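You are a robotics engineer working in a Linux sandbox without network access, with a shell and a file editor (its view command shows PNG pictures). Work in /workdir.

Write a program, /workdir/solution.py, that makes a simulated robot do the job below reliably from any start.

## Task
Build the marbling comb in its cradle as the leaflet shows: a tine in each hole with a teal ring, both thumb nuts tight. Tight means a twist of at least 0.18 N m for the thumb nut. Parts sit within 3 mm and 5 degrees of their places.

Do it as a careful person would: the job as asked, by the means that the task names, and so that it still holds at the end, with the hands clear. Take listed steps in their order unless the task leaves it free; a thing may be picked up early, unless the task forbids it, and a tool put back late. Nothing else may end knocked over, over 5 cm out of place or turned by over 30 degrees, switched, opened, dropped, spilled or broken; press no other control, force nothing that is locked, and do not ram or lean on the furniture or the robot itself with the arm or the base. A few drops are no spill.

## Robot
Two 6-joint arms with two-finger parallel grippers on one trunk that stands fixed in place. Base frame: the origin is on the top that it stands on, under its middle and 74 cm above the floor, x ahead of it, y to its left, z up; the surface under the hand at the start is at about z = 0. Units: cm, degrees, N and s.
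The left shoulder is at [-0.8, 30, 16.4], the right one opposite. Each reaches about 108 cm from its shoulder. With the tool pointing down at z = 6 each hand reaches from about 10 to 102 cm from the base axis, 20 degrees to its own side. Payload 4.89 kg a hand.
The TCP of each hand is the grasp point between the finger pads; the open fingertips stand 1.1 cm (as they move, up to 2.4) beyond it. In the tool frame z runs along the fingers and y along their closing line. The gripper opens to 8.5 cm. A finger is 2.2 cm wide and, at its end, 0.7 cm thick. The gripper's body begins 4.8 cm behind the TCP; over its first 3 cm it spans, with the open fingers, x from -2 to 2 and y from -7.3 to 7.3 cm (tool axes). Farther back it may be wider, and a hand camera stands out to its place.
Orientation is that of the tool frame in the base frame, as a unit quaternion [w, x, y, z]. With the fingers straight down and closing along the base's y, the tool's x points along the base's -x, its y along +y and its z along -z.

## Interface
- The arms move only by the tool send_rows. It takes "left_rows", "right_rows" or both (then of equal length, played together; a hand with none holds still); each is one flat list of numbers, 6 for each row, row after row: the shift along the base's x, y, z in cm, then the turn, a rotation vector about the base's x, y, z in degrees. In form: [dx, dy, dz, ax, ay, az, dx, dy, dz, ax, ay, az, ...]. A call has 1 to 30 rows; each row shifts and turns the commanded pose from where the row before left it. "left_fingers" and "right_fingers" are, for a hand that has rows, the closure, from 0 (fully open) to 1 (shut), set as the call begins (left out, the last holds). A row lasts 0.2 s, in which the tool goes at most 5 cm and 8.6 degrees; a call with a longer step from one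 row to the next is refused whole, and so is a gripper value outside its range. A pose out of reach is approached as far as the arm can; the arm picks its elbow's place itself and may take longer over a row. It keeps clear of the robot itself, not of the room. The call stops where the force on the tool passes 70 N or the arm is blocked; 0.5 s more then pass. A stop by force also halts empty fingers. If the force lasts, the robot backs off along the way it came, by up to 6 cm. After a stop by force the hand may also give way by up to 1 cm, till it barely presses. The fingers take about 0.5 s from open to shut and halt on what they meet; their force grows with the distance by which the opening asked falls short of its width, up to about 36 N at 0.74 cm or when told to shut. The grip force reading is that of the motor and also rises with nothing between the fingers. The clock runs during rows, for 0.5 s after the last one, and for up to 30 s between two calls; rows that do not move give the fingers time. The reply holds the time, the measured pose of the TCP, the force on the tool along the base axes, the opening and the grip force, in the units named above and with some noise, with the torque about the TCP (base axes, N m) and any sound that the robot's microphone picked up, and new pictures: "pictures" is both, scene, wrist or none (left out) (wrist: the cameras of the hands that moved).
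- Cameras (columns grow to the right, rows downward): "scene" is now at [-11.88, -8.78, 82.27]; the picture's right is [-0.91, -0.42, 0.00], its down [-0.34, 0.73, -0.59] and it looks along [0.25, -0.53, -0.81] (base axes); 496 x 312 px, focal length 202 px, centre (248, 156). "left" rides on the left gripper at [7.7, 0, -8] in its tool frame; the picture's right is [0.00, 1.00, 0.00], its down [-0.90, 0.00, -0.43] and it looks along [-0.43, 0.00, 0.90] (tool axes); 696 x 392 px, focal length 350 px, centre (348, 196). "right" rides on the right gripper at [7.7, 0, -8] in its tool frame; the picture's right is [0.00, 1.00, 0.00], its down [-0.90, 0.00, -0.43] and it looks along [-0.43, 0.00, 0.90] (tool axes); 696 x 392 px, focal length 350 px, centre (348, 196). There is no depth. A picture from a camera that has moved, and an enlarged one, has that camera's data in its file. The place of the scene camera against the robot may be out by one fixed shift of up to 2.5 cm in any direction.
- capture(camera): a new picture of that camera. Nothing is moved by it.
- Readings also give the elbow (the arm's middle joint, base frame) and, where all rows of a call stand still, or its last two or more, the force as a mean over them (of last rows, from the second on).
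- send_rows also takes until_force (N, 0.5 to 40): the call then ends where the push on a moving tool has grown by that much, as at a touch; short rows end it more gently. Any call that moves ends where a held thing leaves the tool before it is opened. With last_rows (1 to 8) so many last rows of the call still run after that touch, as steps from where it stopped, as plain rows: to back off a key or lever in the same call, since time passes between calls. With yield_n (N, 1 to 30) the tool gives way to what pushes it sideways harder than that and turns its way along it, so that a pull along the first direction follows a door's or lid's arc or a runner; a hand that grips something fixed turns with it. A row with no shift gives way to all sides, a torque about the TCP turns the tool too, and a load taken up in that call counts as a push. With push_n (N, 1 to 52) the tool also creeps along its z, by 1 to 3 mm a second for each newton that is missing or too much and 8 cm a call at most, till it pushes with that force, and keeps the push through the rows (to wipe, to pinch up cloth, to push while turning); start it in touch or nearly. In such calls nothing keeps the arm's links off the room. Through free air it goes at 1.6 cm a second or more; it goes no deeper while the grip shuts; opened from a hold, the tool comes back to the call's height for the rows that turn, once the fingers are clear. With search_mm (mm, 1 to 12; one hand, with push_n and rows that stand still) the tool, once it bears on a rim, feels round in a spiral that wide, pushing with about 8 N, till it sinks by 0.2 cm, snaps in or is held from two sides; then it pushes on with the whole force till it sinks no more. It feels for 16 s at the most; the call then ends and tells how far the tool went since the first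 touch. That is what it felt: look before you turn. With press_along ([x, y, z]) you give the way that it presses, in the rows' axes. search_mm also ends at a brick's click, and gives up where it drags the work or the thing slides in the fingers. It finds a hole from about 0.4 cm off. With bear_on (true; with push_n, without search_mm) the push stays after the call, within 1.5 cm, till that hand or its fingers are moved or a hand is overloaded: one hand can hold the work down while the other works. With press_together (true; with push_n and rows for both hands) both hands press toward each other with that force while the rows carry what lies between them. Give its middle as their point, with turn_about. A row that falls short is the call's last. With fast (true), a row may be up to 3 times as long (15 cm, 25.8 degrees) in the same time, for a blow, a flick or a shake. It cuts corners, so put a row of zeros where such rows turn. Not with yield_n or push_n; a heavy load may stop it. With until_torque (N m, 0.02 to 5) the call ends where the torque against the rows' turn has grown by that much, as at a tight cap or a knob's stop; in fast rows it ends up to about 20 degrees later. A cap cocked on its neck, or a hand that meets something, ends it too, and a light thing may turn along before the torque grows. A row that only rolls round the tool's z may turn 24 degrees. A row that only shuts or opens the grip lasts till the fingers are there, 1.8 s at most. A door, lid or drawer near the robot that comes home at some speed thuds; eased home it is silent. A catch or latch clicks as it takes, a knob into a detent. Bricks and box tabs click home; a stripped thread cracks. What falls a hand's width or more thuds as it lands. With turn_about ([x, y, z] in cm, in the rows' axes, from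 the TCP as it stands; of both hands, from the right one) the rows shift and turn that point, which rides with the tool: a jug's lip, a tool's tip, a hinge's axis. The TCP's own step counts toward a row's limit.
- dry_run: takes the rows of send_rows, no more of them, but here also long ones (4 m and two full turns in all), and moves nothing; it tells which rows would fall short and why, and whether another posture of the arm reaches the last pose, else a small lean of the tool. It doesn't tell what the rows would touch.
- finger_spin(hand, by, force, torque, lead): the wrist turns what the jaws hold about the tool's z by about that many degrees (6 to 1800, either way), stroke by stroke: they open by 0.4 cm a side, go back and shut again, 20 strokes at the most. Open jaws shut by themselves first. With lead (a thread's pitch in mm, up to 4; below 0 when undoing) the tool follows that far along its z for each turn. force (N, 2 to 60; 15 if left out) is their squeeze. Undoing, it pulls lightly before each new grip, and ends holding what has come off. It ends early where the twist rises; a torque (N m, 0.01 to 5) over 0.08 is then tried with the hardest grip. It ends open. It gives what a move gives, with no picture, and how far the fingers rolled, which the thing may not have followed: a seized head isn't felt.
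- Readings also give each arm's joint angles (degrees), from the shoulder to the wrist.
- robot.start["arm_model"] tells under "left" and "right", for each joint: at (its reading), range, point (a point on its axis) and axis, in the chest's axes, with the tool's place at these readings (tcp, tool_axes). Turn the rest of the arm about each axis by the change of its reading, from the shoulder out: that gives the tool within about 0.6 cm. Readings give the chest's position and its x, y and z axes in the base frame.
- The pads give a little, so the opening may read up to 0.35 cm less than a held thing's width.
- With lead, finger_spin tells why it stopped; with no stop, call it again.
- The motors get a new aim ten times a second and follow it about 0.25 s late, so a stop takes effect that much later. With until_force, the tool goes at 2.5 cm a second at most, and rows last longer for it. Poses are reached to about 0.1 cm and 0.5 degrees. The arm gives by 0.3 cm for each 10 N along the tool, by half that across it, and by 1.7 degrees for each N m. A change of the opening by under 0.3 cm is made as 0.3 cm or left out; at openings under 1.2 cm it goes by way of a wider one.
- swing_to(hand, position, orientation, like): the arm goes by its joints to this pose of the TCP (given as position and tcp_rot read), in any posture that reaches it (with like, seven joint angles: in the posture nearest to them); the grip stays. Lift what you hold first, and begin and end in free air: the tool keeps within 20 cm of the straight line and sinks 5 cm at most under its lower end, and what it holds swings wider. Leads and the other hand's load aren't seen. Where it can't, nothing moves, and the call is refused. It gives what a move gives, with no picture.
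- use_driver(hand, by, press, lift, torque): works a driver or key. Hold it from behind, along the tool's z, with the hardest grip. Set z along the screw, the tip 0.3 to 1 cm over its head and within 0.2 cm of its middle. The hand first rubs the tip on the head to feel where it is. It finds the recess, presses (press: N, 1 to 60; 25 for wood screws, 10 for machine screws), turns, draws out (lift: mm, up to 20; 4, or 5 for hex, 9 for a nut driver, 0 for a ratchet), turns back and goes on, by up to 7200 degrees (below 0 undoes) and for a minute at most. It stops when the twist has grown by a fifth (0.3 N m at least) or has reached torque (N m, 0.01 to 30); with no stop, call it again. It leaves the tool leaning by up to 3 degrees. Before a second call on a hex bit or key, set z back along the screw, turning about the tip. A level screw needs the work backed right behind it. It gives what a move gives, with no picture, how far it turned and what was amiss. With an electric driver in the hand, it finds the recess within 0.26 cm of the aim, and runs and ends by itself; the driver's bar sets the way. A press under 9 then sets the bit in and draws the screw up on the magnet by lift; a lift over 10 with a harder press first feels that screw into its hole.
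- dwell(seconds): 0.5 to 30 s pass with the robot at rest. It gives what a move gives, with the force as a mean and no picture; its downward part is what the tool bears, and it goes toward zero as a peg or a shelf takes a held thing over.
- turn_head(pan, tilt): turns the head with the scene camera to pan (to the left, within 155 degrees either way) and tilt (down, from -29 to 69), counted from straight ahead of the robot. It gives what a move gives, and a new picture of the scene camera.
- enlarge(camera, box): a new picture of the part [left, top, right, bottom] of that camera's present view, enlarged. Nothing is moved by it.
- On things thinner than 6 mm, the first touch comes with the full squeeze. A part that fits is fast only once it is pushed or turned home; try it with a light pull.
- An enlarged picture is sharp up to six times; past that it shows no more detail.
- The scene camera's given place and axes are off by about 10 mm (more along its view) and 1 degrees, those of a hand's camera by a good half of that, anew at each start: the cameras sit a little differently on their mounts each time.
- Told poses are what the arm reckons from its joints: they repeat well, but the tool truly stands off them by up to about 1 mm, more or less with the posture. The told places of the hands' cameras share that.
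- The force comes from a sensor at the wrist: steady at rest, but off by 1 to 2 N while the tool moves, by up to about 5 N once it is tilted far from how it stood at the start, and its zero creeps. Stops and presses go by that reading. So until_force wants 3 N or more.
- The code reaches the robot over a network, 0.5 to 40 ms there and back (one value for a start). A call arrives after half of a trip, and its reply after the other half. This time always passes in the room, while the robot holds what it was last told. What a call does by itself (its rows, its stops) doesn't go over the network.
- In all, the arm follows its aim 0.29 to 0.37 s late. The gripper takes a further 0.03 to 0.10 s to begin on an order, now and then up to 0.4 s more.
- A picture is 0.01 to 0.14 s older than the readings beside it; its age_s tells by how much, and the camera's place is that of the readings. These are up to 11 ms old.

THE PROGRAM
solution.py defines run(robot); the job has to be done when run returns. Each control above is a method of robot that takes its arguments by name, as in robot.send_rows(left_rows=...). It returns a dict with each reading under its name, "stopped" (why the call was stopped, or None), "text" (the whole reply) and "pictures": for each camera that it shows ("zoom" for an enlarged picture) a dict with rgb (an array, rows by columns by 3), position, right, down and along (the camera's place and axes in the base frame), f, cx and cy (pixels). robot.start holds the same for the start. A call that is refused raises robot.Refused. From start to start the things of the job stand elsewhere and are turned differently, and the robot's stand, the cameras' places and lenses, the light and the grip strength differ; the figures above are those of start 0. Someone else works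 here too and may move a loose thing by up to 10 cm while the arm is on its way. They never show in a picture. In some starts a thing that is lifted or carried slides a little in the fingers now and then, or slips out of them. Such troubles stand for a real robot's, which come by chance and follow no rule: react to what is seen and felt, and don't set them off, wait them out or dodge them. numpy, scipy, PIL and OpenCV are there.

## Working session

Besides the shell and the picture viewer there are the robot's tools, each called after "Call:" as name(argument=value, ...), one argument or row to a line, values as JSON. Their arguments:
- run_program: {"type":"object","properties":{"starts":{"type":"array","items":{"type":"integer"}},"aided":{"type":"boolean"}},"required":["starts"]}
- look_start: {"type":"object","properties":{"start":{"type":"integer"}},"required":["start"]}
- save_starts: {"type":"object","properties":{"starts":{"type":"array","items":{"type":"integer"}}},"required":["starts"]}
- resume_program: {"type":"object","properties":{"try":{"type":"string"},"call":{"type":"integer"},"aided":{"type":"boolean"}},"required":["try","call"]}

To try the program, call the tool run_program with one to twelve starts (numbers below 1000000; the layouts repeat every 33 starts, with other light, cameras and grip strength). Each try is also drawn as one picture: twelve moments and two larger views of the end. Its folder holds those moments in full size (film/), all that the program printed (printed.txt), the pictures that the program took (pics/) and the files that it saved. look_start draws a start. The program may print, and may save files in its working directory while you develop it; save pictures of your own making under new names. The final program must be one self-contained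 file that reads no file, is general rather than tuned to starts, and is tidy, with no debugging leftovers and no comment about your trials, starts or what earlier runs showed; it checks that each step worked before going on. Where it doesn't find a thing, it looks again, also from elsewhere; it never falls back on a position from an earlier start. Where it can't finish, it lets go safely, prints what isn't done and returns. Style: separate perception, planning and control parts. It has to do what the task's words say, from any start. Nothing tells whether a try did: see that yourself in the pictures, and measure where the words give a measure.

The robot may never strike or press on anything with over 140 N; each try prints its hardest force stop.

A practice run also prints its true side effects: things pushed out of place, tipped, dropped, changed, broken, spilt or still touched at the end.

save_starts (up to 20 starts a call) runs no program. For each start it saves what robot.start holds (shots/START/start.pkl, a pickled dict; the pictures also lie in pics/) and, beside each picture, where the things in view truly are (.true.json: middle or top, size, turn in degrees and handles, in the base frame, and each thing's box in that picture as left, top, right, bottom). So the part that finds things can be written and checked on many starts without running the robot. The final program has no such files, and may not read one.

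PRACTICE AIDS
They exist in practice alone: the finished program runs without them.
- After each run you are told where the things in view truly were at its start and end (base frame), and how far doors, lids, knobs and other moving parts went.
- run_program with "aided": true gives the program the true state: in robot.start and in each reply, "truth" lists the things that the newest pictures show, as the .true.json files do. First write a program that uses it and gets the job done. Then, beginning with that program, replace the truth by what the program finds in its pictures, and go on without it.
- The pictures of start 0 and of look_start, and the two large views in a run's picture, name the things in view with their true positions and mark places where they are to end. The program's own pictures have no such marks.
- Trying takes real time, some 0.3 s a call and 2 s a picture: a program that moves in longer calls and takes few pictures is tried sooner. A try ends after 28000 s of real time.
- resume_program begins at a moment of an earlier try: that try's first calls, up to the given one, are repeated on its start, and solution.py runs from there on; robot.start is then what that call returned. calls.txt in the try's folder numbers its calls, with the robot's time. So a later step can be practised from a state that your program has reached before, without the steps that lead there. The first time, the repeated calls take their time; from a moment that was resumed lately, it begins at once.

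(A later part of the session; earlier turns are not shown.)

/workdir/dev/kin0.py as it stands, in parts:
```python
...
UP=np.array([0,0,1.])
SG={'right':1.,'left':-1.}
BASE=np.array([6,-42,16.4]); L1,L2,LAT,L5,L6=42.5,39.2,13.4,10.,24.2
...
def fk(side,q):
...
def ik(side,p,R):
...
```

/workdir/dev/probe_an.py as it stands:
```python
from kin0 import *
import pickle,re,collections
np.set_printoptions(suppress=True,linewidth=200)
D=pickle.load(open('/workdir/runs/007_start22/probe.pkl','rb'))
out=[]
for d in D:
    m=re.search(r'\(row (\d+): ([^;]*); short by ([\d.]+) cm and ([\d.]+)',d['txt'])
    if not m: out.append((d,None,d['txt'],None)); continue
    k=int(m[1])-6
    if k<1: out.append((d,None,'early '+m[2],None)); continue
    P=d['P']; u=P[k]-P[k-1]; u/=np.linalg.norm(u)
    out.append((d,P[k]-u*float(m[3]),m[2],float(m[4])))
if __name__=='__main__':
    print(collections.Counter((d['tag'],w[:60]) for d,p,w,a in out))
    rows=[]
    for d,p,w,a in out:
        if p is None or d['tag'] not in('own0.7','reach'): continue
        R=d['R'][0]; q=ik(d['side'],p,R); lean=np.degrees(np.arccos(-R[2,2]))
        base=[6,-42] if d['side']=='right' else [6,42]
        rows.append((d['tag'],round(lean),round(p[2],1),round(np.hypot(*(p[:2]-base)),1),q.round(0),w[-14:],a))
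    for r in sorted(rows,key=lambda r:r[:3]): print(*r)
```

```bash
cd /workdir/dev; sed -i 's/np.arccos(-R\[2,2\])/np.arccos(min(1,-R[2,2]))/' probe_an.py; python3 probe_an.py | awk '$2==0 || $2==20 || $1=="reach"' | cut -c1-70
```

```text
own0.7 0 3.5 24.4 [-83. -25. 159. 134.  90.  54.] e robot's body 0.0
own0.7 0 5.3 22.6 [-86. -35. 159. 123.  90.  28.] e robot's body 0.0
own0.7 0 5.8 21.7 [-88. -40. 159. 119.  90. -38.] e robot's body 0.0
own0.7 0 6.1 21.4 [-89. -42. 159. 117.  90. 162.] e robot's body 0.0
own0.7 0 6.5 21.0 [-90. -44. 159. 114.  90. -68.] e robot's body 0.0
own0.7 0 6.8 22.9 [-86. -37. 157. 120.  90.  -5.] e robot's body 0.0
own0.7 0 7.3 19.4 [-94. -52. 158. 106.  90. 129.] e robot's body 0.0
own0.7 0 7.3 20.4 [-91. -48. 158. 110.  90.  86.] e robot's body 0.0
own0.7 0 7.6 21.4 [-89. -44. 157. 113.  90. -29.] e robot's body 0.0
own0.7 0 7.7 22.5 [-87. -40. 156. 116.  90. -10.] e robot's body 0.0
own0.7 0 8.0 20.2 [-92. -49. 157. 108.  90. 119.] e robot's body 0.0
own0.7 0 8.6 19.4 [-94. -53. 157. 103.  90. -51.] e robot's body 0.0
own0.7 0 8.8 22.6 [-86. -41. 154. 113.  90.  -7.] e robot's body 0.0
own0.7 0 9.7 18.9 [-95. -56. 155.  99.  90. 139.] e robot's body 0.0
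own0.7 0 10.3 19.4 [ -94.  -54.  154.  100.   90. -161.] e robot's bod
own0.7 0 10.5 19.4 [-94. -54. 154.  99.  90. -56.] e robot's body 0.0
own0.7 0 11.3 18.9 [-95. -57. 153.  96.  90. 135.] e robot's body 0.0
own0.7 0 11.6 19.4 [-94. -55. 152.  97.  90. -36.] e robot's body 0.0
own0.7 0 12.2 20.5 [-91. -51. 151. 100.  90.  25.] e robot's body 0.0
own0.7 0 12.5 18.7 [ -96.  -58.  151.   93.   90. -154.] e robot's bod
own0.7 0 13.1 18.7 [-96. -58. 150.  92.  90. -51.] e robot's body 0.0
own0.7 0 13.2 18.8 [-95. -58. 150.  92.  90.  48.] e robot's body 0.0
own0.7 0 13.5 18.9 [-95. -57. 150.  92.  90. 132.] e robot's body 0.0
own0.7 0 13.9 19.4 [-94. -56. 149.  93.  90. -76.] e robot's body 0.0
own0.7 0 14.5 19.0 [-95. -57. 148.  91.  90.  60.] e robot's body 0.0
own0.7 0 14.7 18.6 [-96. -59. 148.  89.  90. -46.] e robot's body 0.0
own0.7 0 14.8 19.4 [-94. -56. 148.  92.  90. -70.] e robot's body 0.0
own0.7 0 14.9 18.5 [-96. -59. 148.  89.  90. 134.] e robot's body 0.0
own0.7 0 15.1 18.7 [-96. -58. 147.  89.  90.  -7.] e robot's body 0.0
own0.7 0 15.9 18.4 [-97. -59. 146.  87.  90. 133.] e robot's body 0.0
own0.7 0 16.2 18.8 [-95. -58. 146.  88.  90. -63.] e robot's body 0.0
own0.7 0 16.5 18.7 [-96. -58. 145.  87.  90.  95.] e robot's body 0.0
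own0.7 0 17.0 18.2 [-98. -60. 145.  85.  90. 132.] e robot's body 0.0
own0.7 0 17.7 16.8 [-103.  -65.  144.   79.   90.    5.] e robot's bod
own0.7 0 17.8 18.2 [ -97.  -59.  144.   84.   90. -113.] e robot's bod
own0.7 0 18.6 18.0 [-98. -60. 142.  83.  90. -85.] e robot's body 0.0
own0.7 0 18.9 17.8 [-99. -60. 142.  82.  90.  78.] e robot's body 0.0
own0.7 0 18.9 17.4 [-100.  -62.  142.   80.   90.   38.] e robot's bod
own0.7 0 19.3 17.7 [-99. -61. 141.  80.  90.  69.] e robot's body 0.0
own0.7 0 20.0 17.2 [-101.  -62.  140.   78.   90.  -50.] e robot's bod
own0.7 0 20.3 17.4 [-100.  -61.  140.   79.   90.  130.] e robot's bod
own0.7 0 20.3 16.9 [-102.  -63.  140.   77.   90. -162.] e robot's bod
own0.7 0 20.4 17.2 [-101.  -62.  140.   78.   90.   39.] e robot's bod
own0.7 0 20.6 17.2 [-101.  -62.  140.   78.   90.  -61.] e robot's bod
own0.7 0 20.7 17.2 [-101.  -62.  139.   78.   90.  -61.] e robot's bod
own0.7 0 21.7 16.5 [-105.  -64.  138.   74.   90.  -13.] e robot's bod
own0.7 0 21.9 17.1 [-102.  -62.  138.   76.   90.   77.] e robot's bod
own0.7 20 3.3 15.8 [-76. -28. 159. 118. 106. -74.] e robot's body 0.0
own0.7 20 3.7 25.4 [ -83.   -9.  146.  117.   89. -176.]  the shoulder
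own0.7 20 4.4 14.8 [-86. -33. 157. 107. 101. -96.] e robot's body 0.0
own0.7 20 4.6 13.6 [-88. -38. 158. 104. 102. 144.] e robot's body 0.0
own0.7 20 5.2 14.8 [-85. -35. 156. 105. 101. -34.] e robot's body 0.0
own0.7 20 5.6 13.9 [-87. -39. 157. 102. 102. 145.] e robot's body 0.0
own0.7 20 7.4 16.4 [-83. -33. 152. 102. 101.  39.] e robot's body 0.0
own0.7 20 7.7 15.5 [-84. -36. 152. 100. 101. 124.] e robot's body 0.0
own0.7 20 10.1 15.7 [-86. -38. 149.  93. 100. -61.] e robot's body 0.0
own0.7 20 10.3 15.0 [-85. -41. 150.  92. 101. -10.] e robot's body 0.0
own0.7 20 10.4 13.6 [ -88.  -45.  151.   89.  102. -157.] e robot's bo
own0.7 20 15.4 15.0 [-94. -44. 142.  79.  97. -20.] e robot's body 0.0
own0.7 20 15.8 12.0 [-91. -52. 144.  76. 103.   7.] e robot's body 0.0
own0.7 20 17.5 13.2 [-88. -49. 141.  77. 103. 142.] e robot's body 0.0
own0.7 20 19.1 12.2 [ -91.  -51.  139.   72.  103. -130.] e robot's bo
own0.7 20 20.0 15.9 [ -97.  -44.  135.   71.   94. -130.] e robot's bo
own0.7 20 21.5 11.6 [-92. -53. 136.  68. 103. 140.] e robot's body 0.0
own0.7 20 21.6 11.6 [-92. -53. 136.  68. 103. 140.] e robot's body 0.0
reach 1 13.9 87.9 [71. 61. 28. 90. 90. -9.] e robot's body 0.0
reach 2 17.0 88.1 [71. 61. 23. 86. 90. -9.] e robot's body 0.0
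reach 2 21.3 87.4 [71. 62. 16. 79. 90. -9.] e robot's body 0.0
reach 11 14.4 91.5 [ 71.  60.  32. 103.  88.  -9.] e robot's body 0.0
reach 12 16.0 91.9 [ 71.  60.  31. 103.  88.  -9.] e robot's body 0.0
reach 12 21.2 91.4 [71. 60. 22. 94. 88. -9.] e robot's body 0.0
reach 16 22.3 92.8 [71. 60. 23. 98. 88. -9.] e robot's body 0.0
reach 18 11.4 93.4 [ 71.  59.  40. 118.  87.  -8.] e robot's body 0.0
reach 18 18.2 93.9 [ 71.  59.  31. 108.  87.  -8.] e robot's body 0.0
reach 19 9.0 93.4 [ 71.  60.  44. 123.  87.  -8.] e robot's body 0.0
```

```bash
cd /workdir/dev; cat > capfit.py <<'E'
from probe_an import *
def segd(a,b,c,d):
    u=b-a; v=d-c; w=a-c; dot=lambda x,y:(x*y).sum(-1)
    A,B,C,D_,E=dot(u,u)+1e-9,dot(u,v),dot(v,v)+1e-9,dot(u,w),dot(v,w)
    s=np.clip((B*E-C*D_)/(A*C-B*B+1e-9),0,1); t=np.clip((B*s+E)/C,0,1); s=np.clip((B*t-D_)/A,0,1)
    return np.linalg.norm(w+s[...,None]*u-t[...,None]*v,axis=-1)
def caps(side,q,op=8.5):
    p,R=fk(side,q); m=np.array([1,SG[side],1]); q=np.radians(q); h=q[0]
    u=np.array([np.cos(h),np.sin(h),0]); l=np.array([-np.sin(h),np.cos(h),0]); d=lambda a:np.sin(a)*u+np.cos(a)*UP
    B=BASE; E=B+L1*d(q[1]); W=E+L2*d(q[1]+q[2]); f=d(q[1]+q[2]-q[3]+np.pi/2); W2=W+LAT*l
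    c={'col':(B-16*UP,B+2*UP,6),'sh':(B+3.8*l,B+15.8*l,6),'up':(B+13.8*l,E+13.8*l,5),'el':(E+2.7*l,E+14.7*l,5.5),'fo':(E+.7*l,W+.7*l,3.8),
       'w1':(W-1.3*l,W+12.7*l,4),'w2':(W2-f,W2+11*f,4)}
    c={k:(a*m,b*m,r) for k,(a,b,r) in c.items()}
    T=lambda *v:p+R@v
    c.update(w3=(T(0,0,-26),T(0,0,-16),4),body=(T(0,0,-14),T(0,0,-9),4),link=(T(0,-4.5-op/10,-6),T(0,4.5+op/10,-6),2),
       f1=(T(0,op/2+1,-4),T(0,op/2+.4,1),1.2),f2=(T(0,-op/2-1,-4),T(0,-op/2-.4,1),1.2),cam=(T(8.2,0,-9.5),T(8.2,0,-9.5),2.5))
    return c
HEAD={'pole':(np.array([-1.5,0,10]),np.array([-14.5,0,70]),2.5),'foot':(np.array([0,0,0.]),np.array([0,0,7.]),5),'brk':(np.array([-7,0,9.]),np.array([6,0,9.]),3)}
if __name__=='__main__':
  for grp in ('own','other','head'):
    tab=[]
    for d,p,w,a in out:
        if p is None or 'joint' in w: continue
        g='own' if d['tag'].startswith('own') else ('other' if 'other' in w else 'head')
        if g!=grp: continue
        op=2.5 if d['tag'] not in('own0','other0') else 8.5
        q=ik(d['side'],p,d['R'][0]); c=caps(d['side'],q,op)
        if g=='own': o={k:c[k] for k in('col','sh','up')}; mine=[k for k in c if k not in('col','sh','up','el','fo')]
        elif g=='other': o=caps('right',d['other']); mine=list(c)
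        else: o=HEAD; mine=list(c)
        cl={(k,j):segd(c[k][0],c[k][1],o[j][0],o[j][1])-c[k][2]-o[j][2] for k in mine for j in o}
        k=min(cl,key=cl.get); tab.append((k,cl[k],op,cl))
    for k in sorted({t[0] for t in tab}):
        v=np.sort([t[1] for t in tab if t[0]==k]); print(grp,k,len(v),np.percentile(v,[0,10,50,90,100]).round(1))
E
python3 capfit.py
```

```text
own ('body', 'sh') 2 [4.  4.  4.2 4.4 4.4]
own ('cam', 'sh') 43 [-0.8  0.5  1.4  2.4  3.3]
own ('f1', 'col') 12 [1.3 1.5 2.7 4.4 4.6]
own ('f1', 'sh') 60 [0.4 0.7 1.9 2.9 3.4]
own ('f2', 'col') 3 [1.9 2.2 3.3 3.4 3.5]
own ('f2', 'sh') 44 [0.2 0.8 2.1 3.  3.6]
own ('link', 'sh') 68 [1.6 2.  2.8 3.3 3.7]
own ('w1', 'col') 11 [3.7 3.7 3.7 3.9 4. ]
other ('body', 'col') 11 [1.2 1.5 3.1 3.3 3.7]
other ('cam', 'col') 20 [-1.  -0.5  0.4  1.2  1.3]
other ('f1', 'col') 7 [1.3 1.4 1.6 2.  2. ]
other ('f2', 'col') 16 [0.6 0.9 1.3 1.9 2. ]
other ('link', 'col') 28 [0.1 0.4 1.2 1.8 2.2]
other ('w2', 'fo') 7 [0.2 0.5 1.2 2.5 2.5]
other ('w3', 'fo') 3 [0.5 0.8 2.3 2.4 2.5]
head ('body', 'pole') 11 [-0.6 -0.6  1.5  2.   2.1]
head ('cam', 'pole') 10 [-1.4 -1.2 -0.9 -0.7 -0.2]
head ('el', 'pole') 26 [3.5 3.5 6.5 9.3 9.9]
head ('f1', 'brk') 2 [-2.4 -2.3 -1.6 -0.9 -0.7]
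head ('f1', 'foot') 1 [-0.1 -0.1 -0.1 -0.1 -0.1]
head ('f2', 'brk') 2 [-3.5 -3.2 -2.3 -1.4 -1.1]
head ('f2', 'foot') 2 [-1.7 -1.6 -1.2 -0.8 -0.7]
head ('link', 'brk') 7 [-4.2 -3.8 -3.1 -2.5 -1.9]
head ('link', 'foot') 2 [-1.5 -1.4 -1.  -0.7 -0.6]
head ('link', 'pole') 24 [-0.8 -0.4 -0.   0.2  0.3]
head ('w2', 'pole') 10 [-0.2 -0.1  1.1  2.1  9.8]
```

```bash
cd /workdir/dev; cat > capfit2.py <<'E'
from capfit import *
from scipy.optimize import least_squares
rec=[]
for d,p,w,a in out:
    if p is None or 'joint' in w: continue
    g='own' if d['tag'].startswith('own') else ('other' if 'other' in w else 'head')
    rec.append((g,d['side'],ik(d['side'],p,d['R'][0]),2.5 if d['tag'] not in('own0','other0') else 8.5,d['other'],p,d['tag']))
X0=dict(colr=6,coltop=2,shr=6,sh0=3.8,sh1=15.8,upr=5,elr=5.5,el1=14.7,fo=3.8,w1r=4,w10=-1.3,w2r=4,w3r=4,bodyr=4,bodyz=-9,linkr=2,linky=4.5,linkz=-6,linko=.1,fr=1.2,fz=1,fy=.4,camx=8.2,camz=-9.5,camr=2.5,camy=0.5,
  px0=-1.5,px1=-14.5,pr=2.5,footr=5,footz=5,margin=2)
K=list(X0)
def vcaps(side,Q,op,x):
    p,R=fk(side,Q); m=np.array([1,SG[side],1]); q=np.radians(Q); h=q[:,0]; z=0*h
    u=np.stack([np.cos(h),np.sin(h),z],1); l=np.stack([-np.sin(h),np.cos(h),z],1); d=lambda a:np.sin(a)[:,None]*u+np.cos(a)[:,None]*UP
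    B=BASE+0*u; E=B+L1*d(q[:,1]); W=E+L2*d(q[:,1]+q[:,2]); f=d(q[:,1]+q[:,2]-q[:,3]+np.pi/2); W2=W+LAT*l
    c={'col':(B-16*UP,B+x['coltop']*UP,x['colr']),'sh':(B+x['sh0']*l,B+x['sh1']*l,x['shr']),'up':(B+13.8*l,E+13.8*l,x['upr']),'el':(E+2.7*l,E+x['el1']*l,x['elr']),'fo':(E+.7*l,W+.7*l,x['fo']),
       'w1':(W+x['w10']*l,W+12.7*l,x['w1r']),'w2':(W2-f,W2+11*f,x['w2r'])}
    c={k:(a*m,b*m,r) for k,(a,b,r) in c.items()}
    def T(a,b,c): return p+R[...,0]*np.reshape(a,(-1,1))+R[...,1]*np.reshape(b,(-1,1))+R[...,2]*np.reshape(c,(-1,1))
    ly=x['linky']+op*x['linko']; fz=x['fz']-1.3*(op/8.5)**2
    c.update(w3=(T(0,0,-26),T(0,0,-16),x['w3r']),body=(T(0,0,-14),T(0,0,x['bodyz']),x['bodyr']),link=(T(0,-ly,x['linkz']),T(0,ly,x['linkz']),x['linkr']),
       f1=(T(0,op/2+1,-4),T(0,op/2+x['fy'],fz),x['fr']),f2=(T(0,-op/2-1,-4),T(0,-op/2-x['fy'],fz),x['fr']),cam=(T(x['camx'],-x['camy'],x['camz']),T(x['camx'],x['camy'],x['camz']),x['camr']))
    return c
G={g:[r for r in rec if r[0]==g] for g in('own','other','head')}
def clear(x,g):
    r=G[g]; c=vcaps(r[0][1],np.array([t[2] for t in r]),np.array([t[3] for t in r]),x)
    if g=='own': o={k:c[k] for k in('col','sh','up')}; mine=[k for k in c if k not in('col','sh','up','el','fo')]
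    elif g=='other': o=vcaps('right',np.array([t[4] for t in r]),np.full(len(r),2.5),x); mine=list(c)
    else: o={'pole':(np.array([x['px0'],0,10]),np.array([x['px1'],0,70]),x['pr']),'foot':(np.zeros(3),np.array([0,0,x['footz']]),x['footr'])}; mine=list(c)
    names=[(k,j) for k in mine for j in o]
    return names,np.array([segd(c[k][0],c[k][1],o[j][0],o[j][1])-c[k][2]-o[j][2]-x['margin'] for k,j in names])
v0=np.array([X0[k] for k in K],float); w=np.array([.02 if k.startswith('px') else .25 for k in K])
def res(v):
    x=dict(zip(K,v)); return np.r_[np.concatenate([clear(x,g)[1].min(0) for g in G]),(v-v0)*w]
best=None
for px in ((-1.5,-14.5),(0,0),(0,-8)):
    v=v0.copy(); v[K.index('px0')],v[K.index('px1')]=px
    r=least_squares(res,v,loss='soft_l1',f_scale=.4); print(r.cost)
    if best is None or r.cost<best.cost: best=r
x=dict(zip(K,best.x)); print({k:round(float(v),2) for k,v in x.items()})
for g in G:
    names,C=clear(x,g); a=C.argmin(0)
    for i in np.unique(a): print(g,names[i],(a==i).sum(),np.percentile(C.min(0)[a==i],[0,10,50,90,100]).round(1))
    for j in np.where(abs(C.min(0))>1.5)[0]: print('    ',G[g][j][6],G[g][j][2].round(),G[g][j][5].round(1),names[a[j]],C.min(0)[j].round(1))
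E
python3 capfit2.py
```

```text
58.92615145023319
70.28929709705264
58.076190971435494
{'colr': 8.47, 'coltop': -0.17, 'shr': 9.25, 'sh0': 3.41, 'sh1': 15.72, 'upr': 5.0, 'elr': 13.65, 'el1': 9.99, 'fo': 5.24, 'w1r': 3.89, 'w10': -1.3, 'w2r': 1.83, 'w3r': 2.63, 'bodyr': 2.78, 'bodyz': -9.89, 'linkr': -0.71, 'linky': 4.09, 'linkz': -5.82, 'linko': 0.24, 'fr': -1.27, 'fz': 0.27, 'fy': 0.24, 'camx': 8.08, 'camz': -10.09, 'camr': -1.09, 'camy': 0.0, 'px0': -2.76, 'px1': -14.46, 'pr': 3.54, 'footr': 5.89, 'footz': 4.51, 'margin': 1.98}
own ('w1', 'sh') 13 [0.1 0.1 0.2 0.3 0.4]
own ('body', 'sh') 13 [-0.4 -0.3  0.1  1.2  2.3]
own ('link', 'sh') 83 [-1.6 -0.5 -0.   0.6  2.1]
own ('f1', 'col') 2 [3.  3.  3.  3.1 3.1]
own ('f1', 'sh') 63 [-1.5 -0.8 -0.1  0.7  1.3]
own ('f2', 'col') 1 [2.3 2.3 2.3 2.3 2.3]
own ('f2', 'sh') 41 [-1.6 -1.   0.   0.7  0.9]
own ('cam', 'sh') 27 [-2.1 -0.9 -0.   0.3  1.4]
     own0 [ -80.  -18.  153.  108.  104. -143.] [ 15.6 -53.5   3.6] ('f1', 'col') 3.0
     own0 [-86. -35. 156. 104. 101. -25.] [ 15.5 -53.3   5.6] ('cam', 'sh') -2.1
     own0 [-66. -37. 153.  98. 114. -56.] [ 14.2 -51.7   8.9] ('link', 'sh') -1.6
     own0 [-54. -10. 154. 117. 121.  86.] [ 15.6 -53.5   3.3] ('f2', 'col') 2.3
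     own0 [ -86.  -22.  153.  104.  102. -171.] [ 15.1 -52.8   4.2] ('body', 'sh') 2.3
     own0 [-78. -24. 143.  82. 108.  94.] [ 14.3 -51.9  11.9] ('f2', 'sh') -1.6
     own0 [-67. -19. 151.  99. 114. 148.] [ 13.8 -51.3   6.3] ('link', 'sh') 1.5
     own0.7 [ -78.  -18.  147.   92.  107. -147.] [ 14.5 -52.2   7.9] ('f1', 'col') 3.1
     own0.7 [-81. -20. 147.  89. 107. -21.] [ 14.2 -51.7   8.6] ('link', 'sh') 2.1
other ('w2', 'fo') 1 [-0.1 -0.1 -0.1 -0.1 -0.1]
other ('w3', 'el') 3 [-1.3 -1.1 -0.4  0.1  0.2]
other ('w3', 'fo') 8 [-1.5 -1.   0.3  0.9  1. ]
other ('body', 'col') 12 [-0.9 -0.3  0.   0.2  0.8]
other ('body', 'fo') 1 [-1.7 -1.7 -1.7 -1.7 -1.7]
other ('link', 'col') 21 [-0.8 -0.6 -0.1  0.2  0.3]
other ('f1', 'col') 12 [-0.3 -0.2 -0.1  0.4  0.5]
other ('f2', 'col') 21 [-0.4 -0.3 -0.1  0.3  0.6]
other ('cam', 'col') 13 [-0.4 -0.2  0.1  1.3  1.5]
     head2 [ 86.  28.  57.  86.  90. -29.] [ -3.1 -28.1  32.4] ('w3', 'fo') -1.5
     head2 [ 86.  35.  28.  63.  90. -19.] [ -2.6 -28.4  44.6] ('body', 'fo') -1.7
head ('el', 'pole') 27 [-2.4 -2.4  0.1  1.9  2.7]
head ('w1', 'pole') 18 [-1.8 -1.  -0.2  0.3  0.9]
head ('body', 'pole') 18 [-1.9 -1.3 -0.2  1.2  1.2]
head ('link', 'pole') 16 [-0.8 -0.4  0.3  0.8  1. ]
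head ('link', 'foot') 3 [-0.4 -0.3 -0.   0.2  0.3]
head ('f1', 'foot') 4 [0.  0.  0.1 0.2 0.3]
head ('f2', 'foot') 3 [-0.8 -0.6 -0.1  0.2  0.3]
head ('cam', 'pole') 8 [-1.  -0.5  0.   0.5  0.6]
     other0 [  76.   33.   95.  137.   89. -133.] [  8.6 -27.4   6.2] ('el', 'pole') 2.1
     other0 [  71.   37.   88.  125.   90. -143.] [ 15.2 -26.6   3.4] ('el', 'pole') 1.7
     other0 [  71.   34.  100.  154.   87. -118.] [ 14.3 -28.8   5.1] ('el', 'pole') 2.7
     other0.7 [ 71.  57.  49. 106.  90. -27.] [ 21.  -41.    4.1] ('el', 'pole') -1.8
     other0.7 [ 75.  34.  89. 133.  89. -96.] [ 10.8 -30.    8.3] ('el', 'pole') 1.8
     other0.7 [ 77.  32.  95. 148.  89. -22.] [  9.  -30.8   9.1] ('el', 'pole') 2.3
     other0.7 [ 75.  34.  87. 131.  89. -69.] [ 10.6 -30.6   9.6] ('el', 'pole') 1.8
     head [87. -5. 95. 90. 90.  4.] [-4.8 -4.4 34.4] ('body', 'pole') -1.9
     head2 [ 87.   7.  89.  96.  90. -28.] [ -4.2 -12.6  30.6] ('w1', 'pole') -1.8
     reach [ 71.  59.  31. 108.  87.  -8.] [ 22.  -50.5  18.2] ('el', 'pole') -2.4
     reach [71. 62. 16. 79. 90. -9.] [ 22.  -44.   21.3] ('el', 'pole') -2.2
     reach [71. 60. 23. 98. 88. -9.] [ 22.  -49.4  22.3] ('el', 'pole') -2.4
     reach [ 71.  60.  32. 103.  88.  -9.] [ 22.  -48.   14.4] ('el', 'pole') -2.3
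     reach [71. 61. 28. 90. 90. -9.] [ 22.  -44.4  13.9] ('el', 'pole') -2.2
     reach [ 71.  59.  40. 118.  87.  -8.] [ 22.  -50.   11.4] ('el', 'pole') -2.4
     reach [71. 61. 23. 86. 90. -9.] [ 22.  -44.6  17. ] ('el', 'pole') -2.2
     reach [ 71.  60.  31. 103.  88.  -9.] [ 22.  -48.5  16. ] ('el', 'pole') -2.4
     reach [71. 60. 22. 94. 88. -9.] [ 22.  -48.   21.2] ('el', 'pole') -2.3
     reach [ 71.  60.  44. 123.  87.  -8.] [ 22. -50.   9.] ('el', 'pole') -2.4
```

```bash
cd /workdir/dev; cat > t.py <<'E'
from capfit import *
R=[]
for d,p,w,a in out:
    if d['side']!='left' or d['tag']=='head': continue
    if p is not None and 'body' in w:
        q=ik('left',p,d['R'][0]); c=caps('left',q); R.append((q[1],'HIT ',q.round(1),p.round(1),c['el'][1].round(1),d['txt'][d['txt'].find('(row'):][:75]))
    else:
        P=d['P'][-1] if p is None else p
        q=ik('left',P,d['R'][0]); c=caps('left',q)
        if q[0]>72: R.append((q[1],'free',q.round(1),P.round(1),c['el'][1].round(1),''))
for r in sorted(R,key=lambda r:r[0]): print(*r[1:])
E
python3 t.py
```

```text
HIT  [ 86.7   6.6  89.1  95.7  90.  -27.6] [ -4.2 -12.6  30.6] [-8.4 36.3 58.6] (row 29: the arm would meet the robot's body; short by 0.5 cm and 0.0 degre
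free [88.5  7.1 76.8 83.8 90.   8.2] [ -6.  -12.5  38.6] [-8.6 36.4 58.6] 
free [88.6  9.9 70.5 80.5 90.  -6.3] [ -6.  -14.3  40.6] [-8.5 34.3 58.3] 
free [88.6 10.2 66.3 76.5 90.  53.8] [ -6.  -14.   43.2] [-8.5 34.1 58.2] 
HIT  [ 84.7  13.8  95.6 109.4  90.   54.6] [ -2.1 -16.1  20.5] [-7.7 30.5 57.7] (row 28: the arm would meet the robot's body; short by 1.4 cm and 0.0 degre
free [88.7 15.3 69.6 84.9 90.  54. ] [ -6.  -18.5  36.7] [-8.4 30.5 57.4] 
free [88.7 16.5 59.  75.5 90.   1.8] [ -6.  -18.3  42.8] [-8.4 29.6 57.2] 
free [88.7 17.4 60.6 78.  90.  50.2] [ -6.  -19.3  40.9] [-8.4 29.  57. ] 
HIT  [ 80.9  17.9 106.1 124.1  90.   38.6] [  1.6 -15.   10.7] [-6.4 26.8 56.8] (row 25: the arm would meet the robot's body; short by 1.3 cm and 0.0 degre
HIT  [ 79.9  18.3 108.3 126.6  90.    5.4] [  2.4 -14.3   9.2] [-6.1 26.3 56.7] (row 24: the arm would meet the robot's body; short by 0.9 cm and 0.0 degre
free [ 88.7  19.1  89.2 108.3  90.   31. ] [ -6.  -19.4  20.1] [-8.4 27.8 56.6] 
HIT  [ 78.2  19.3 114.3 133.7  90.   -3.7] [  3.6 -12.1   5.2] [-5.5 25.2 56.5] (row 23: the arm would meet the robot's body; short by 0.9 cm and 0.0 degre
free [ 88.7  20.5  96.5 117.1  90.   37. ] [ -6.  -18.1  14.2] [-8.3 26.7 56.2] 
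free [ 88.7  21.   86.6 107.6  90.   56. ] [ -6.  -20.9  20.1] [-8.4 26.5 56.1] 
free [88.1 22.6 64.6 87.2 90.  50.8] [ -5.2 -23.9  33.3] [-8.1 25.2 55.6] 
free [ 88.7  22.6  84.  106.7  90.   16.7] [ -6.  -22.2  20.2] [-8.3 25.3 55.6] 
free [88.1 22.7 65.  87.8 90.  51.7] [ -5.2 -24.   32.9] [-8.1 25.1 55.6] 
free [ 88.7  23.6  85.6 109.1  90.   -5.5] [ -6.  -22.3  18.3] [-8.3 24.7 55.4] 
free [ 87.8  23.9  65.5  89.4  90.  -19.4] [ -4.8 -24.9  31.5] [-8.  24.2 55.3] 
HIT  [ 83.2  24.4 104.4 128.9  90.   44.5] [ -0.4 -17.3   6.3] [-6.5 22.8 55.1] (row 26: the arm would meet the robot's body; short by 0.6 cm and 0.0 degre
free [86.9 25.5 58.1 83.6 90.  44.4] [ -3.8 -25.9  34.9] [-7.7 22.9 54.8] 
HIT  [ 76.1  25.9 115.7 161.5  88.7 -60.4] [  7.  -20.1   4.6] [-3.8 20.5 54.6] (row 7: the arm would meet the robot's body; short by 0.5 cm and 0.0 degree
free [ 88.8  26.8  83.3 110.2  90.  -28.5] [ -6.  -24.2  16.6] [-8.3 22.5 54.3] 
free [86.8 27.1 53.  80.1 90.   1. ] [ -3.6 -26.6  36.8] [-7.6 21.8 54.2] 
free [86.8 27.2 60.5 87.7 90.  -4.5] [ -3.6 -27.2  31.6] [-7.6 21.8 54.2] 
free [87.8 27.4 65.9 93.3 90.  57.5] [ -4.8 -27.2  27.6] [-8.  21.9 54.1] 
free [  78.2   27.6   90.3  137.9   89.4 -138.6] [  7.3 -31.3  16.4] [-4.4 19.7 54.1] 
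free [ 88.3  28.3  65.3  93.6  90.  -31.3] [ -5.3 -27.6  27.2] [-8.1 21.4 53.8] 
free [ 76.   28.4  83.6 131.9  88.6 161.7] [ 10.4 -33.4  19.8] [-3.4 18.9 53.8] 
free [ 86.5  28.5  57.3  85.8  90.  -29.2] [ -3.1 -28.1  32.4] [-7.4 20.9 53.8] 
free [ 77.4  28.7  90.7 129.4  89.5 -92.5] [  7.7 -27.9  12.4] [-3.9 18.9 53.7] 
free [ 75.6  29.3  82.  121.2  89.2  83. ] [ 10.5 -30.5  17.2] [-3.1 18.2 53.5] 
free [  74.1   29.5   94.1  143.5   88.  -108. ] [ 11.8 -30.4  12.3] [-2.4 17.8 53.4] 
free [  74.3   29.8   84.3  124.1   89.  -122. ] [ 11.9 -30.   15.1] [-2.4 17.7 53.3] 
free [ 73.2  29.9  95.1 144.9  87.7  37.4] [ 12.8 -30.   11.4] [-1.9 17.4 53.2] 
free [ 76.7  30.7  88.3 138.9  88.9 126.4] [  9.4 -32.8  14.7] [-3.3 17.5 53. ] 
free [ 78.4  31.5  79.  120.6  89.7  -0.1] [  7.4 -32.2  16.8] [-3.9 17.3 52.6] 
free [ 72.7  32.1  76.8 118.8  88.7  34.5] [ 14.6 -32.5  17.6] [-1.3 16.1 52.4] 
free [  72.9   32.2   95.9  148.    87.6 -154.6] [ 13.1 -30.2   8.8] [-1.4 16.  52.4] 
free [ 76.6  32.3  74.7 107.   90.   34.8] [  9.2 -29.4  16.7] [-3.  16.5 52.3] 
HIT  [ 76.6  32.4  95.2 147.5  88.8 -21.8] [  9.  -30.8   9.1] [-3.  16.5 52.3] (row 24: the arm would meet the robot's body; short by 0.9 cm and 0.0 degre
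free [ 77.4  32.4  85.6 138.   89.1 140.5] [  9.  -34.2  14.6] [-3.4 16.6 52.3] 
free [ 73.7  32.6  90.9 143.4  87.8  81.7] [ 12.9 -32.3  11.2] [-1.7 15.9 52.2] 
HIT  [  76.5   32.7   94.8  137.5   89.4 -133.5] [  8.6 -27.4   6.2] [-2.9 16.2 52.1] (row 18: the arm would meet the robot's body; short by 0.3 cm and 0.0 degre
free [ 74.3  32.8  91.9 144.6  88.1 160.1] [ 12.  -32.   10.5] [-1.9 15.9 52.1] 
free [ 73.2  33.   85.  127.9  88.8 137.1] [ 13.5 -30.7  11.6] [-1.4 15.6 52. ] 
free [  75.    33.1   79.3  112.3   90.  -155. ] [ 11.1 -28.6  12.9] [-2.2 15.8 52. ] 
free [ 77.1  33.2  87.7 130.9  89.5  98.8] [  8.5 -30.2   9.8] [-3.2 16.1 52. ] 
free [  73.5   33.2   91.3  144.4   87.8 -125.1] [ 13.  -32.3  10.4] [-1.5 15.5 51.9] 
free [ 73.2  33.3  87.  140.2  87.7 -12.1] [ 13.8 -33.8  12.8] [-1.3 15.4 51.9] 
free [ 78.9  33.5  75.8 109.3  90.  -88.3] [  6.4 -29.7  14.7] [-3.9 16.2 51.8] 
free [  73.2   33.7   80.1  133.7   87.7 -128.2] [ 14.5 -35.9  16.6] [-1.3 15.2 51.8] 
free [ 74.9  33.7  81.3 125.   89.1  10.4] [ 11.7 -32.2  13. ] [-2.  15.4 51.7] 
HIT  [ 75.5  33.9  86.8 130.6  89.2 -68.7] [ 10.6 -30.6   9.6] [-2.3 15.4 51.7] (row 22: the arm would meet the robot's body; short by 0.3 cm and 0.0 degre
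free [  73.1   33.9   77.8  131.6   87.6 -152.5] [ 14.9 -36.6  17.8] [-1.2 15.  51.7] 
free [ 78.2  34.   80.2 124.2  89.7  -3.2] [  7.8 -32.8  13.4] [-3.5 15.7 51.6] 
HIT  [ 75.2  34.1  88.6 132.7  89.2 -95.8] [ 10.8 -30.    8.3] [-2.1 15.2 51.6] (row 21: the arm would meet the robot's body; short by 0.3 cm and 0.0 degre
free [ 77.7  34.1  82.4 126.5  89.6   6.1] [  8.3 -32.2  12. ] [-3.3 15.6 51.6] 
HIT  [  71.4   34.2   99.6  153.6   87.1 -118.1] [ 14.3 -28.8   5.1] [-0.3 14.7 51.6] (row 17: the arm would meet the robot's body; short by 0.5 cm and 0.0 degre
free [ 73.7  34.3  71.5 105.9  90.   46.5] [ 13.2 -30.6  16.6] [-1.4 14.9 51.5] 
free [ 77.5  35.   80.8 125.8  89.6 -24.4] [  8.6 -32.9  12. ] [-3.1 15.  51.2] 
HIT  [ 77.8  35.3  90.8 126.1  90.  -84.5] [  6.9 -25.6   3.8] [-3.2 14.9 51.1] (row 16: the arm would meet the robot's body; short by 0.7 cm and 0.0 degre
HIT  [ 76.6  35.4  88.4 133.8  89.4  19.3] [  9.2 -30.5   7.1] [-2.6 14.6 51. ] (row 23: the arm would meet the robot's body; short by 0.6 cm and 0.0 degre
free [ 86.1  35.4  27.7  63.1  90.  -19.1] [ -2.6 -28.4  44.6] [-7.  16.4 51. ] 
free [ 72.6  35.6  76.2 111.8  90.  134.6] [ 14.5 -29.9  12.2] [-0.6 14.  50.9] 
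HIT  [ 77.2  35.7  96.5 152.1  89.   -9.1] [  8.4 -30.8   5.3] [-2.8 14.6 50.9] (row 24: the arm would meet the robot's body; short by 0.7 cm and 0.0 degre
free [  73.7   35.7   71.8  117.4   88.9 -158.6] [ 14. -35.  17.] [-1.2 14.1 50.9] 
free [ 75.3  35.8  73.3 119.   89.2 106.3] [ 12.  -34.9  16. ] [-1.9 14.2 50.9] 
free [ 77.5  36.5  72.1 108.7  90.   -9.8] [  8.6 -31.6  13.8] [-2.9 14.1 50.6] 
free [ 72.   36.5  79.3 115.8  90.  105.9] [ 15.1 -29.3   9.3] [-0.2 13.4 50.6] 
free [ 78.8  36.6  70.9 107.4  90.  -45.1] [  7.  -31.9  14.6] [-3.5 14.3 50.5] 
free [ 88.9  36.6  76.2 112.8  90.   30.8] [ -6.  -29.7  11.1] [-8.2 16.4 50.5] 
free [ 75.8  36.6  87.8 134.4  89.3 -20.8] [ 10.3 -30.9   6.3] [-2.1 13.8 50.5] 
free [ 73.9  36.6  75.4 132.   87.9 -68.1] [ 14.3 -38.2  16.4] [-1.1 13.5 50.5] 
free [ 73.1  36.8  74.9 131.6  87.6 -41.1] [ 15.4 -38.2  16.6] [-0.7 13.4 50.5] 
free [ 77.3  36.8  95.3 152.1  89.1 -25.8] [  8.4 -31.5   4.8] [-2.7 13.9 50.4] 
free [ 76.4  37.2  64.  101.2  90.   96.1] [ 10.4 -33.2  18.4] [-2.2 13.5 50.2] 
free [ 73.3  37.3  78.5 135.7  87.7 -50. ] [ 14.8 -37.5  13.7] [-0.7 13.1 50.2] 
HIT  [  71.2   37.4   87.7  125.1   90.  -142.8] [ 15.2 -26.6   3.4] [ 0.4 12.8 50.2] (row 13: the arm would meet the robot's body; short by 0.3 cm and 0.0 degre
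free [ 73.9  37.6  65.  112.5  88.9  10.1] [ 14.4 -37.   19.4] [-0.9 13.  50.1] 
free [ 88.8  37.7  86.9 124.7  90.   56.6] [ -6.  -26.5   3.5] [-8.2 15.7 50. ] 
free [  72.6   37.9   71.8  119.6   88.7 -118.7] [ 15.8 -35.6  14.6] [-0.2 12.7 50. ] 
free [  74.1   38.1   67.1  105.2   90.  -122.2] [ 13.5 -32.9  15.3] [-0.9 12.7 49.8] 
free [ 73.4  38.6  83.2 131.8  88.9 -78.5] [ 13.7 -32.7   6.8] [-0.5 12.4 49.6] 
free [ 74.4  38.8  66.7 115.5  89.  -70.7] [ 13.8 -37.3  16.9] [-1.  12.4 49.5] 
HIT  [ 71.1  39.2  82.3 141.2  87.  -57.5] [ 17.3 -36.4   9.6] [ 0.8 11.8 49.4] (row 22: the arm would meet the robot's body; short by 0.6 cm and 0.0 degre
free [ 73.7  39.3  69.2 128.4  87.8  65.2] [ 15.2 -40.4  17.5] [-0.5 12.1 49.3] 
HIT  [ 71.1  39.6  90.7 150.1  87.   62.7] [ 16.2 -33.3   4.5] [ 0.8 11.6 49.2] (row 21: the arm would meet the robot's body; short by 0.8 cm and 0.0 degre
free [  74.1   39.8   67.6  107.4   90.  -102.4] [ 13.6 -33.4  13.1] [-0.7 11.8 49. ] 
free [  73.1   40.2   66.3  116.4   88.8 -125.2] [ 15.7 -37.7  15.6] [-0.1 11.5 48.9] 
free [ 74.   40.2  60.2 100.4  90.   48.1] [ 14.  -34.7  17.6] [-0.6 11.6 48.9] 
free [  73.5   41.2   57.2   98.4   90.  -115.4] [ 15.  -35.4  18.5] [-0.1 11.  48.4] 
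free [  72.2   41.5   71.9  133.3   87.3 -134. ] [ 17.2 -40.3  13.3] [ 0.6 10.7 48.2] 
free [ 72.4  41.8  65.1 126.7  87.4 -63.5] [ 17.3 -41.9  17.3] [ 0.5 10.6 48.1] 
free [ 74.5  41.9  58.9 100.8  90.  150.7] [ 13.6 -35.7  16.5] [-0.6 10.7 48. ] 
HIT  [ 72.1  42.3  76.2 118.5  90.  -14.2] [ 15.7 -31.6   4.9] [ 0.8 10.3 47.8] (row 19: the arm would meet the robot's body; short by 0.3 cm and 0.0 degre
HIT  [ 68.6  43.1  80.8 133.7  88.  158.7] [ 20.3 -33.5   3.5] [ 2.9  9.6 47.4] (row 16: the arm would meet the robot's body; short by 0.9 cm and 0.0 degre
free [ 73.2  44.1  60.7 104.9  90.  -40.6] [ 15.5 -36.1  12.6] [ 0.5  9.4 46.9] 
free [ 72.2  44.3  54.2  98.5  90.  -23.3] [ 17.2 -36.8  16.8] [ 1.1  9.3 46.8] 
HIT  [ 70.7  44.3  76.1 130.3  88.4  -8.2] [ 18.4 -35.8   4.9] [ 2.   9.1 46.8] (row 20: the arm would meet the robot's body; short by 0.6 cm and 0.0 degre
free [ 74.5  44.6  52.3  96.9  90.  128.1] [ 14.2 -37.5  17.8] [-0.2  9.3 46.7] 
free [  74.4   44.8   52.7  107.5   89.  -118.6] [ 14.9 -41.5  19.3] [-0.1  9.2 46.5] 
HIT  [ 70.1  44.9  71.  125.8  88.3  -8.7] [ 19.7 -37.3   7.3] [ 2.4  8.8 46.5] (row 19: the arm would meet the robot's body; short by 0.6 cm and 0.0 degre
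HIT  [ 70.1  45.5  79.3 144.5  86.6  -7.5] [ 19.4 -38.3   4.4] [ 2.5  8.5 46.2] (row 20: the arm would meet the robot's body; short by 0.6 cm and 0.0 degre
free [ 74.3  46.   50.4  96.4  90.  126.2] [ 14.7 -38.2  17.4] [ 0.1  8.6 45.9] 
free [ 75.3  47.5  46.4  93.9  90.  103.9] [ 13.5 -39.2  18.2] [-0.2  8.  45.1] 
free [72.3 49.5 50.2 99.7 90.  37.9] [ 17.8 -39.2  13.2] [ 1.8  6.7 44. ] 
free [  72.2   51.    51.   102.    90.  -115.4] [ 18.2 -39.6  10.8] [ 2.1  6.1 43.1] 
free [  72.8   54.1   42.6   96.7   90.  -128.5] [ 17.9 -41.6  12.5] [ 2.1  4.8 41.3] 
HIT  [ 70.6  57.1  49.3 106.5  90.  -27.3] [ 21.  -41.    4.1] [ 4.   3.4 39.5] (row 18: the arm would meet the robot's body; short by 0.5 cm and 0.0 degre
HIT  [ 71.3  59.3  30.8 108.1  87.3  -8.3] [ 22.  -50.5  18.2] [ 3.8  2.7 38.1] (row 18: the arm would meet the robot's body; short by 0.5 cm and 0.0 degre
HIT  [ 71.2  59.5  40.3 117.9  87.2  -8.4] [ 22.  -50.   11.4] [ 3.9  2.6 38. ] (row 18: the arm would meet the robot's body; short by 1.0 cm and 0.0 degre
HIT  [71.1 59.7 23.  98.3 87.6 -8.5] [ 22.  -49.4  22.3] [ 3.9  2.5 37.9] (row 17: the arm would meet the robot's body; short by 0.8 cm and 0.0 degre
HIT  [ 71.1  59.7  30.7 102.6  88.1  -8.7] [ 22.  -48.5  16. ] [ 4.   2.5 37.8] (row 16: the arm would meet the robot's body; short by 1.0 cm and 0.0 degre
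HIT  [ 71.1  59.8  43.8 122.8  87.1  -8.4] [ 22. -50.   9.] [ 4.   2.5 37.8] (row 18: the arm would meet the robot's body; short by 1.0 cm and 0.0 degre
HIT  [ 71.   59.9  32.2 103.   88.3  -8.8] [ 22.  -48.   14.4] [ 4.   2.4 37.7] (row 15: the arm would meet the robot's body; short by 0.7 cm and 0.0 degre
HIT  [71.  60.  22.3 93.8 88.2 -8.8] [ 22.  -48.   21.2] [ 4.1  2.4 37.7] (row 15: the arm would meet the robot's body; short by 0.8 cm and 0.0 degre
HIT  [70.7 61.  27.7 89.8 89.8 -9.3] [ 22.  -44.4  13.9] [ 4.4  2.1 37. ] (row 10: the arm would meet the robot's body; short by 0.6 cm and 0.0 degre
HIT  [70.7 61.1 23.3 86.3 89.7 -9.3] [ 22.  -44.6  17. ] [ 4.4  2.  37. ] (row 10: the arm would meet the robot's body; short by 0.4 cm and 0.0 degre
HIT  [70.6 61.7 15.5 79.  89.7 -9.4] [ 22.  -44.   21.3] [ 4.6  1.8 36.5] (row 9: the arm would meet the robot's body; short by 0.3 cm and 0.0 degree
```

```bash
cd /workdir/dev; python3 - <<'E'
s=open('capfit2.py').read()
s=s.replace("px0=-1.5,px1=-14.5,pr=2.5,","px0=4,px1=-14.5,pr=2.5,pxb=-4,bfr=7.5,bfz=3,")
s=s.replace("'foot':(np.zeros(3)","'pole2':(np.array([x['pxb'],0,10]),np.array([x['px1'],0,70]),x['pr']),'bfoot':(np.array([6,-42,0.]),np.array([6,-42,x['bfz']]),x['bfr']),'foot':(np.zeros(3)")
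s=s.replace("o={k:c[k] for k in('col','sh','up')};","o={k:c[k] for k in('col','sh','up')}; o['bfoot']=(np.array([6,-42,0.]),np.array([6,-42,x['bfz']]),x['bfr']);")
s=s.replace("((-1.5,-14.5),(0,0),(0,-8))","((4,-14.5),(0,-10))").replace("else .25 for","else .6 for").replace(".02 if","0.1 if")
open('capfit2.py','w').write(s)
E
python3 capfit2.py
```

```text
40.74688388022749
40.77487343201726
{'colr': 6.25, 'coltop': 1.53, 'shr': 7.29, 'sh0': 3.69, 'sh1': 15.87, 'upr': 5.0, 'elr': 6.85, 'el1': 15.97, 'fo': 3.41, 'w1r': 5.41, 'w10': -1.3, 'w2r': 3.89, 'w3r': 4.24, 'bodyr': 4.33, 'bodyz': -9.85, 'linkr': 1.11, 'linky': 4.08, 'linkz': -6.19, 'linko': 0.24, 'fr': 0.62, 'fz': 0.58, 'fy': -0.18, 'camx': 7.92, 'camz': -10.68, 'camr': 1.03, 'camy': 0.0, 'px0': -0.06, 'px1': -14.2, 'pr': 0.41, 'pxb': -3.94, 'bfr': 9.51, 'bfz': 3.85, 'footr': 3.98, 'footz': 4.69, 'margin': 2.14}
own ('w1', 'col') 13 [0.2 0.2 0.3 0.4 0.5]
own ('body', 'sh') 7 [-0.1 -0.1  0.2  0.7  0.8]
own ('link', 'sh') 76 [-1.6 -0.4 -0.   0.6  0.8]
own ('f1', 'sh') 64 [-1.5 -0.8 -0.1  0.7  1. ]
own ('f1', 'bfoot') 11 [-0.7 -0.5  0.3  0.8  0.8]
own ('f2', 'sh') 42 [-1.4 -1.   0.1  0.7  0.8]
own ('f2', 'bfoot') 6 [-0.4 -0.4 -0.2  0.4  0.9]
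own ('cam', 'sh') 24 [-2.  -0.9 -0.   0.3  0.4]
     own0 [-86. -35. 156. 104. 101. -25.] [ 15.5 -53.3   5.6] ('cam', 'sh') -2.0
     own0 [-66. -37. 153.  98. 114. -56.] [ 14.2 -51.7   8.9] ('link', 'sh') -1.6
     own0.7 [-85. -43. 139.  70. 107. -31.] [ 13.2 -50.6  18.5] ('f1', 'sh') -1.5
other ('w2', 'fo') 4 [-1.  -0.8  0.2  0.8  0.8]
other ('w3', 'fo') 5 [-1.5 -1.2  0.3  0.6  0.7]
other ('body', 'col') 16 [-1.  -0.6 -0.   0.6  1.3]
other ('body', 'fo') 1 [-1.6 -1.6 -1.6 -1.6 -1.6]
other ('link', 'col') 31 [-1.1 -0.6 -0.1  0.2  0.7]
other ('f1', 'col') 7 [-0.5 -0.3 -0.1  0.5  0.8]
other ('f2', 'col') 15 [-0.3 -0.2 -0.   0.3  0.5]
other ('cam', 'col') 13 [-0.8 -0.7 -0.1  0.6  0.6]
     head2 [ 86.  35.  28.  63.  90. -19.] [ -2.6 -28.4  44.6] ('body', 'fo') -1.6
head ('el', 'pole') 10 [-0.1 -0.  -0.   0.1  0.2]
head ('w1', 'pole') 16 [-1.4 -1.2 -0.3  0.2  0.4]
head ('body', 'pole') 18 [-1.7 -1.1 -0.   0.7  0.9]
head ('link', 'pole') 20 [-0.2 -0.1  0.1  0.3  0.6]
head ('link', 'bfoot') 7 [-1.1 -0.8 -0.2  0.7  0.9]
head ('link', 'foot') 3 [-0.3 -0.3  0.1  0.3  0.4]
head ('f1', 'bfoot') 4 [-0.5 -0.2  0.4  0.6  0.7]
head ('f1', 'foot') 4 [-0.2 -0.1  0.1  0.3  0.4]
head ('f2', 'bfoot') 6 [-1.2 -1.2 -0.9  0.3  0.5]
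head ('f2', 'foot') 2 [-1.  -0.9 -0.6 -0.2 -0.2]
head ('cam', 'pole') 7 [-0.3 -0.1  0.2  0.5  0.5]
     head [ 82.  -7. 111. 103.  90.  28.] [-1.1 -2.1 25.3] ('body', 'pole') -1.7
```

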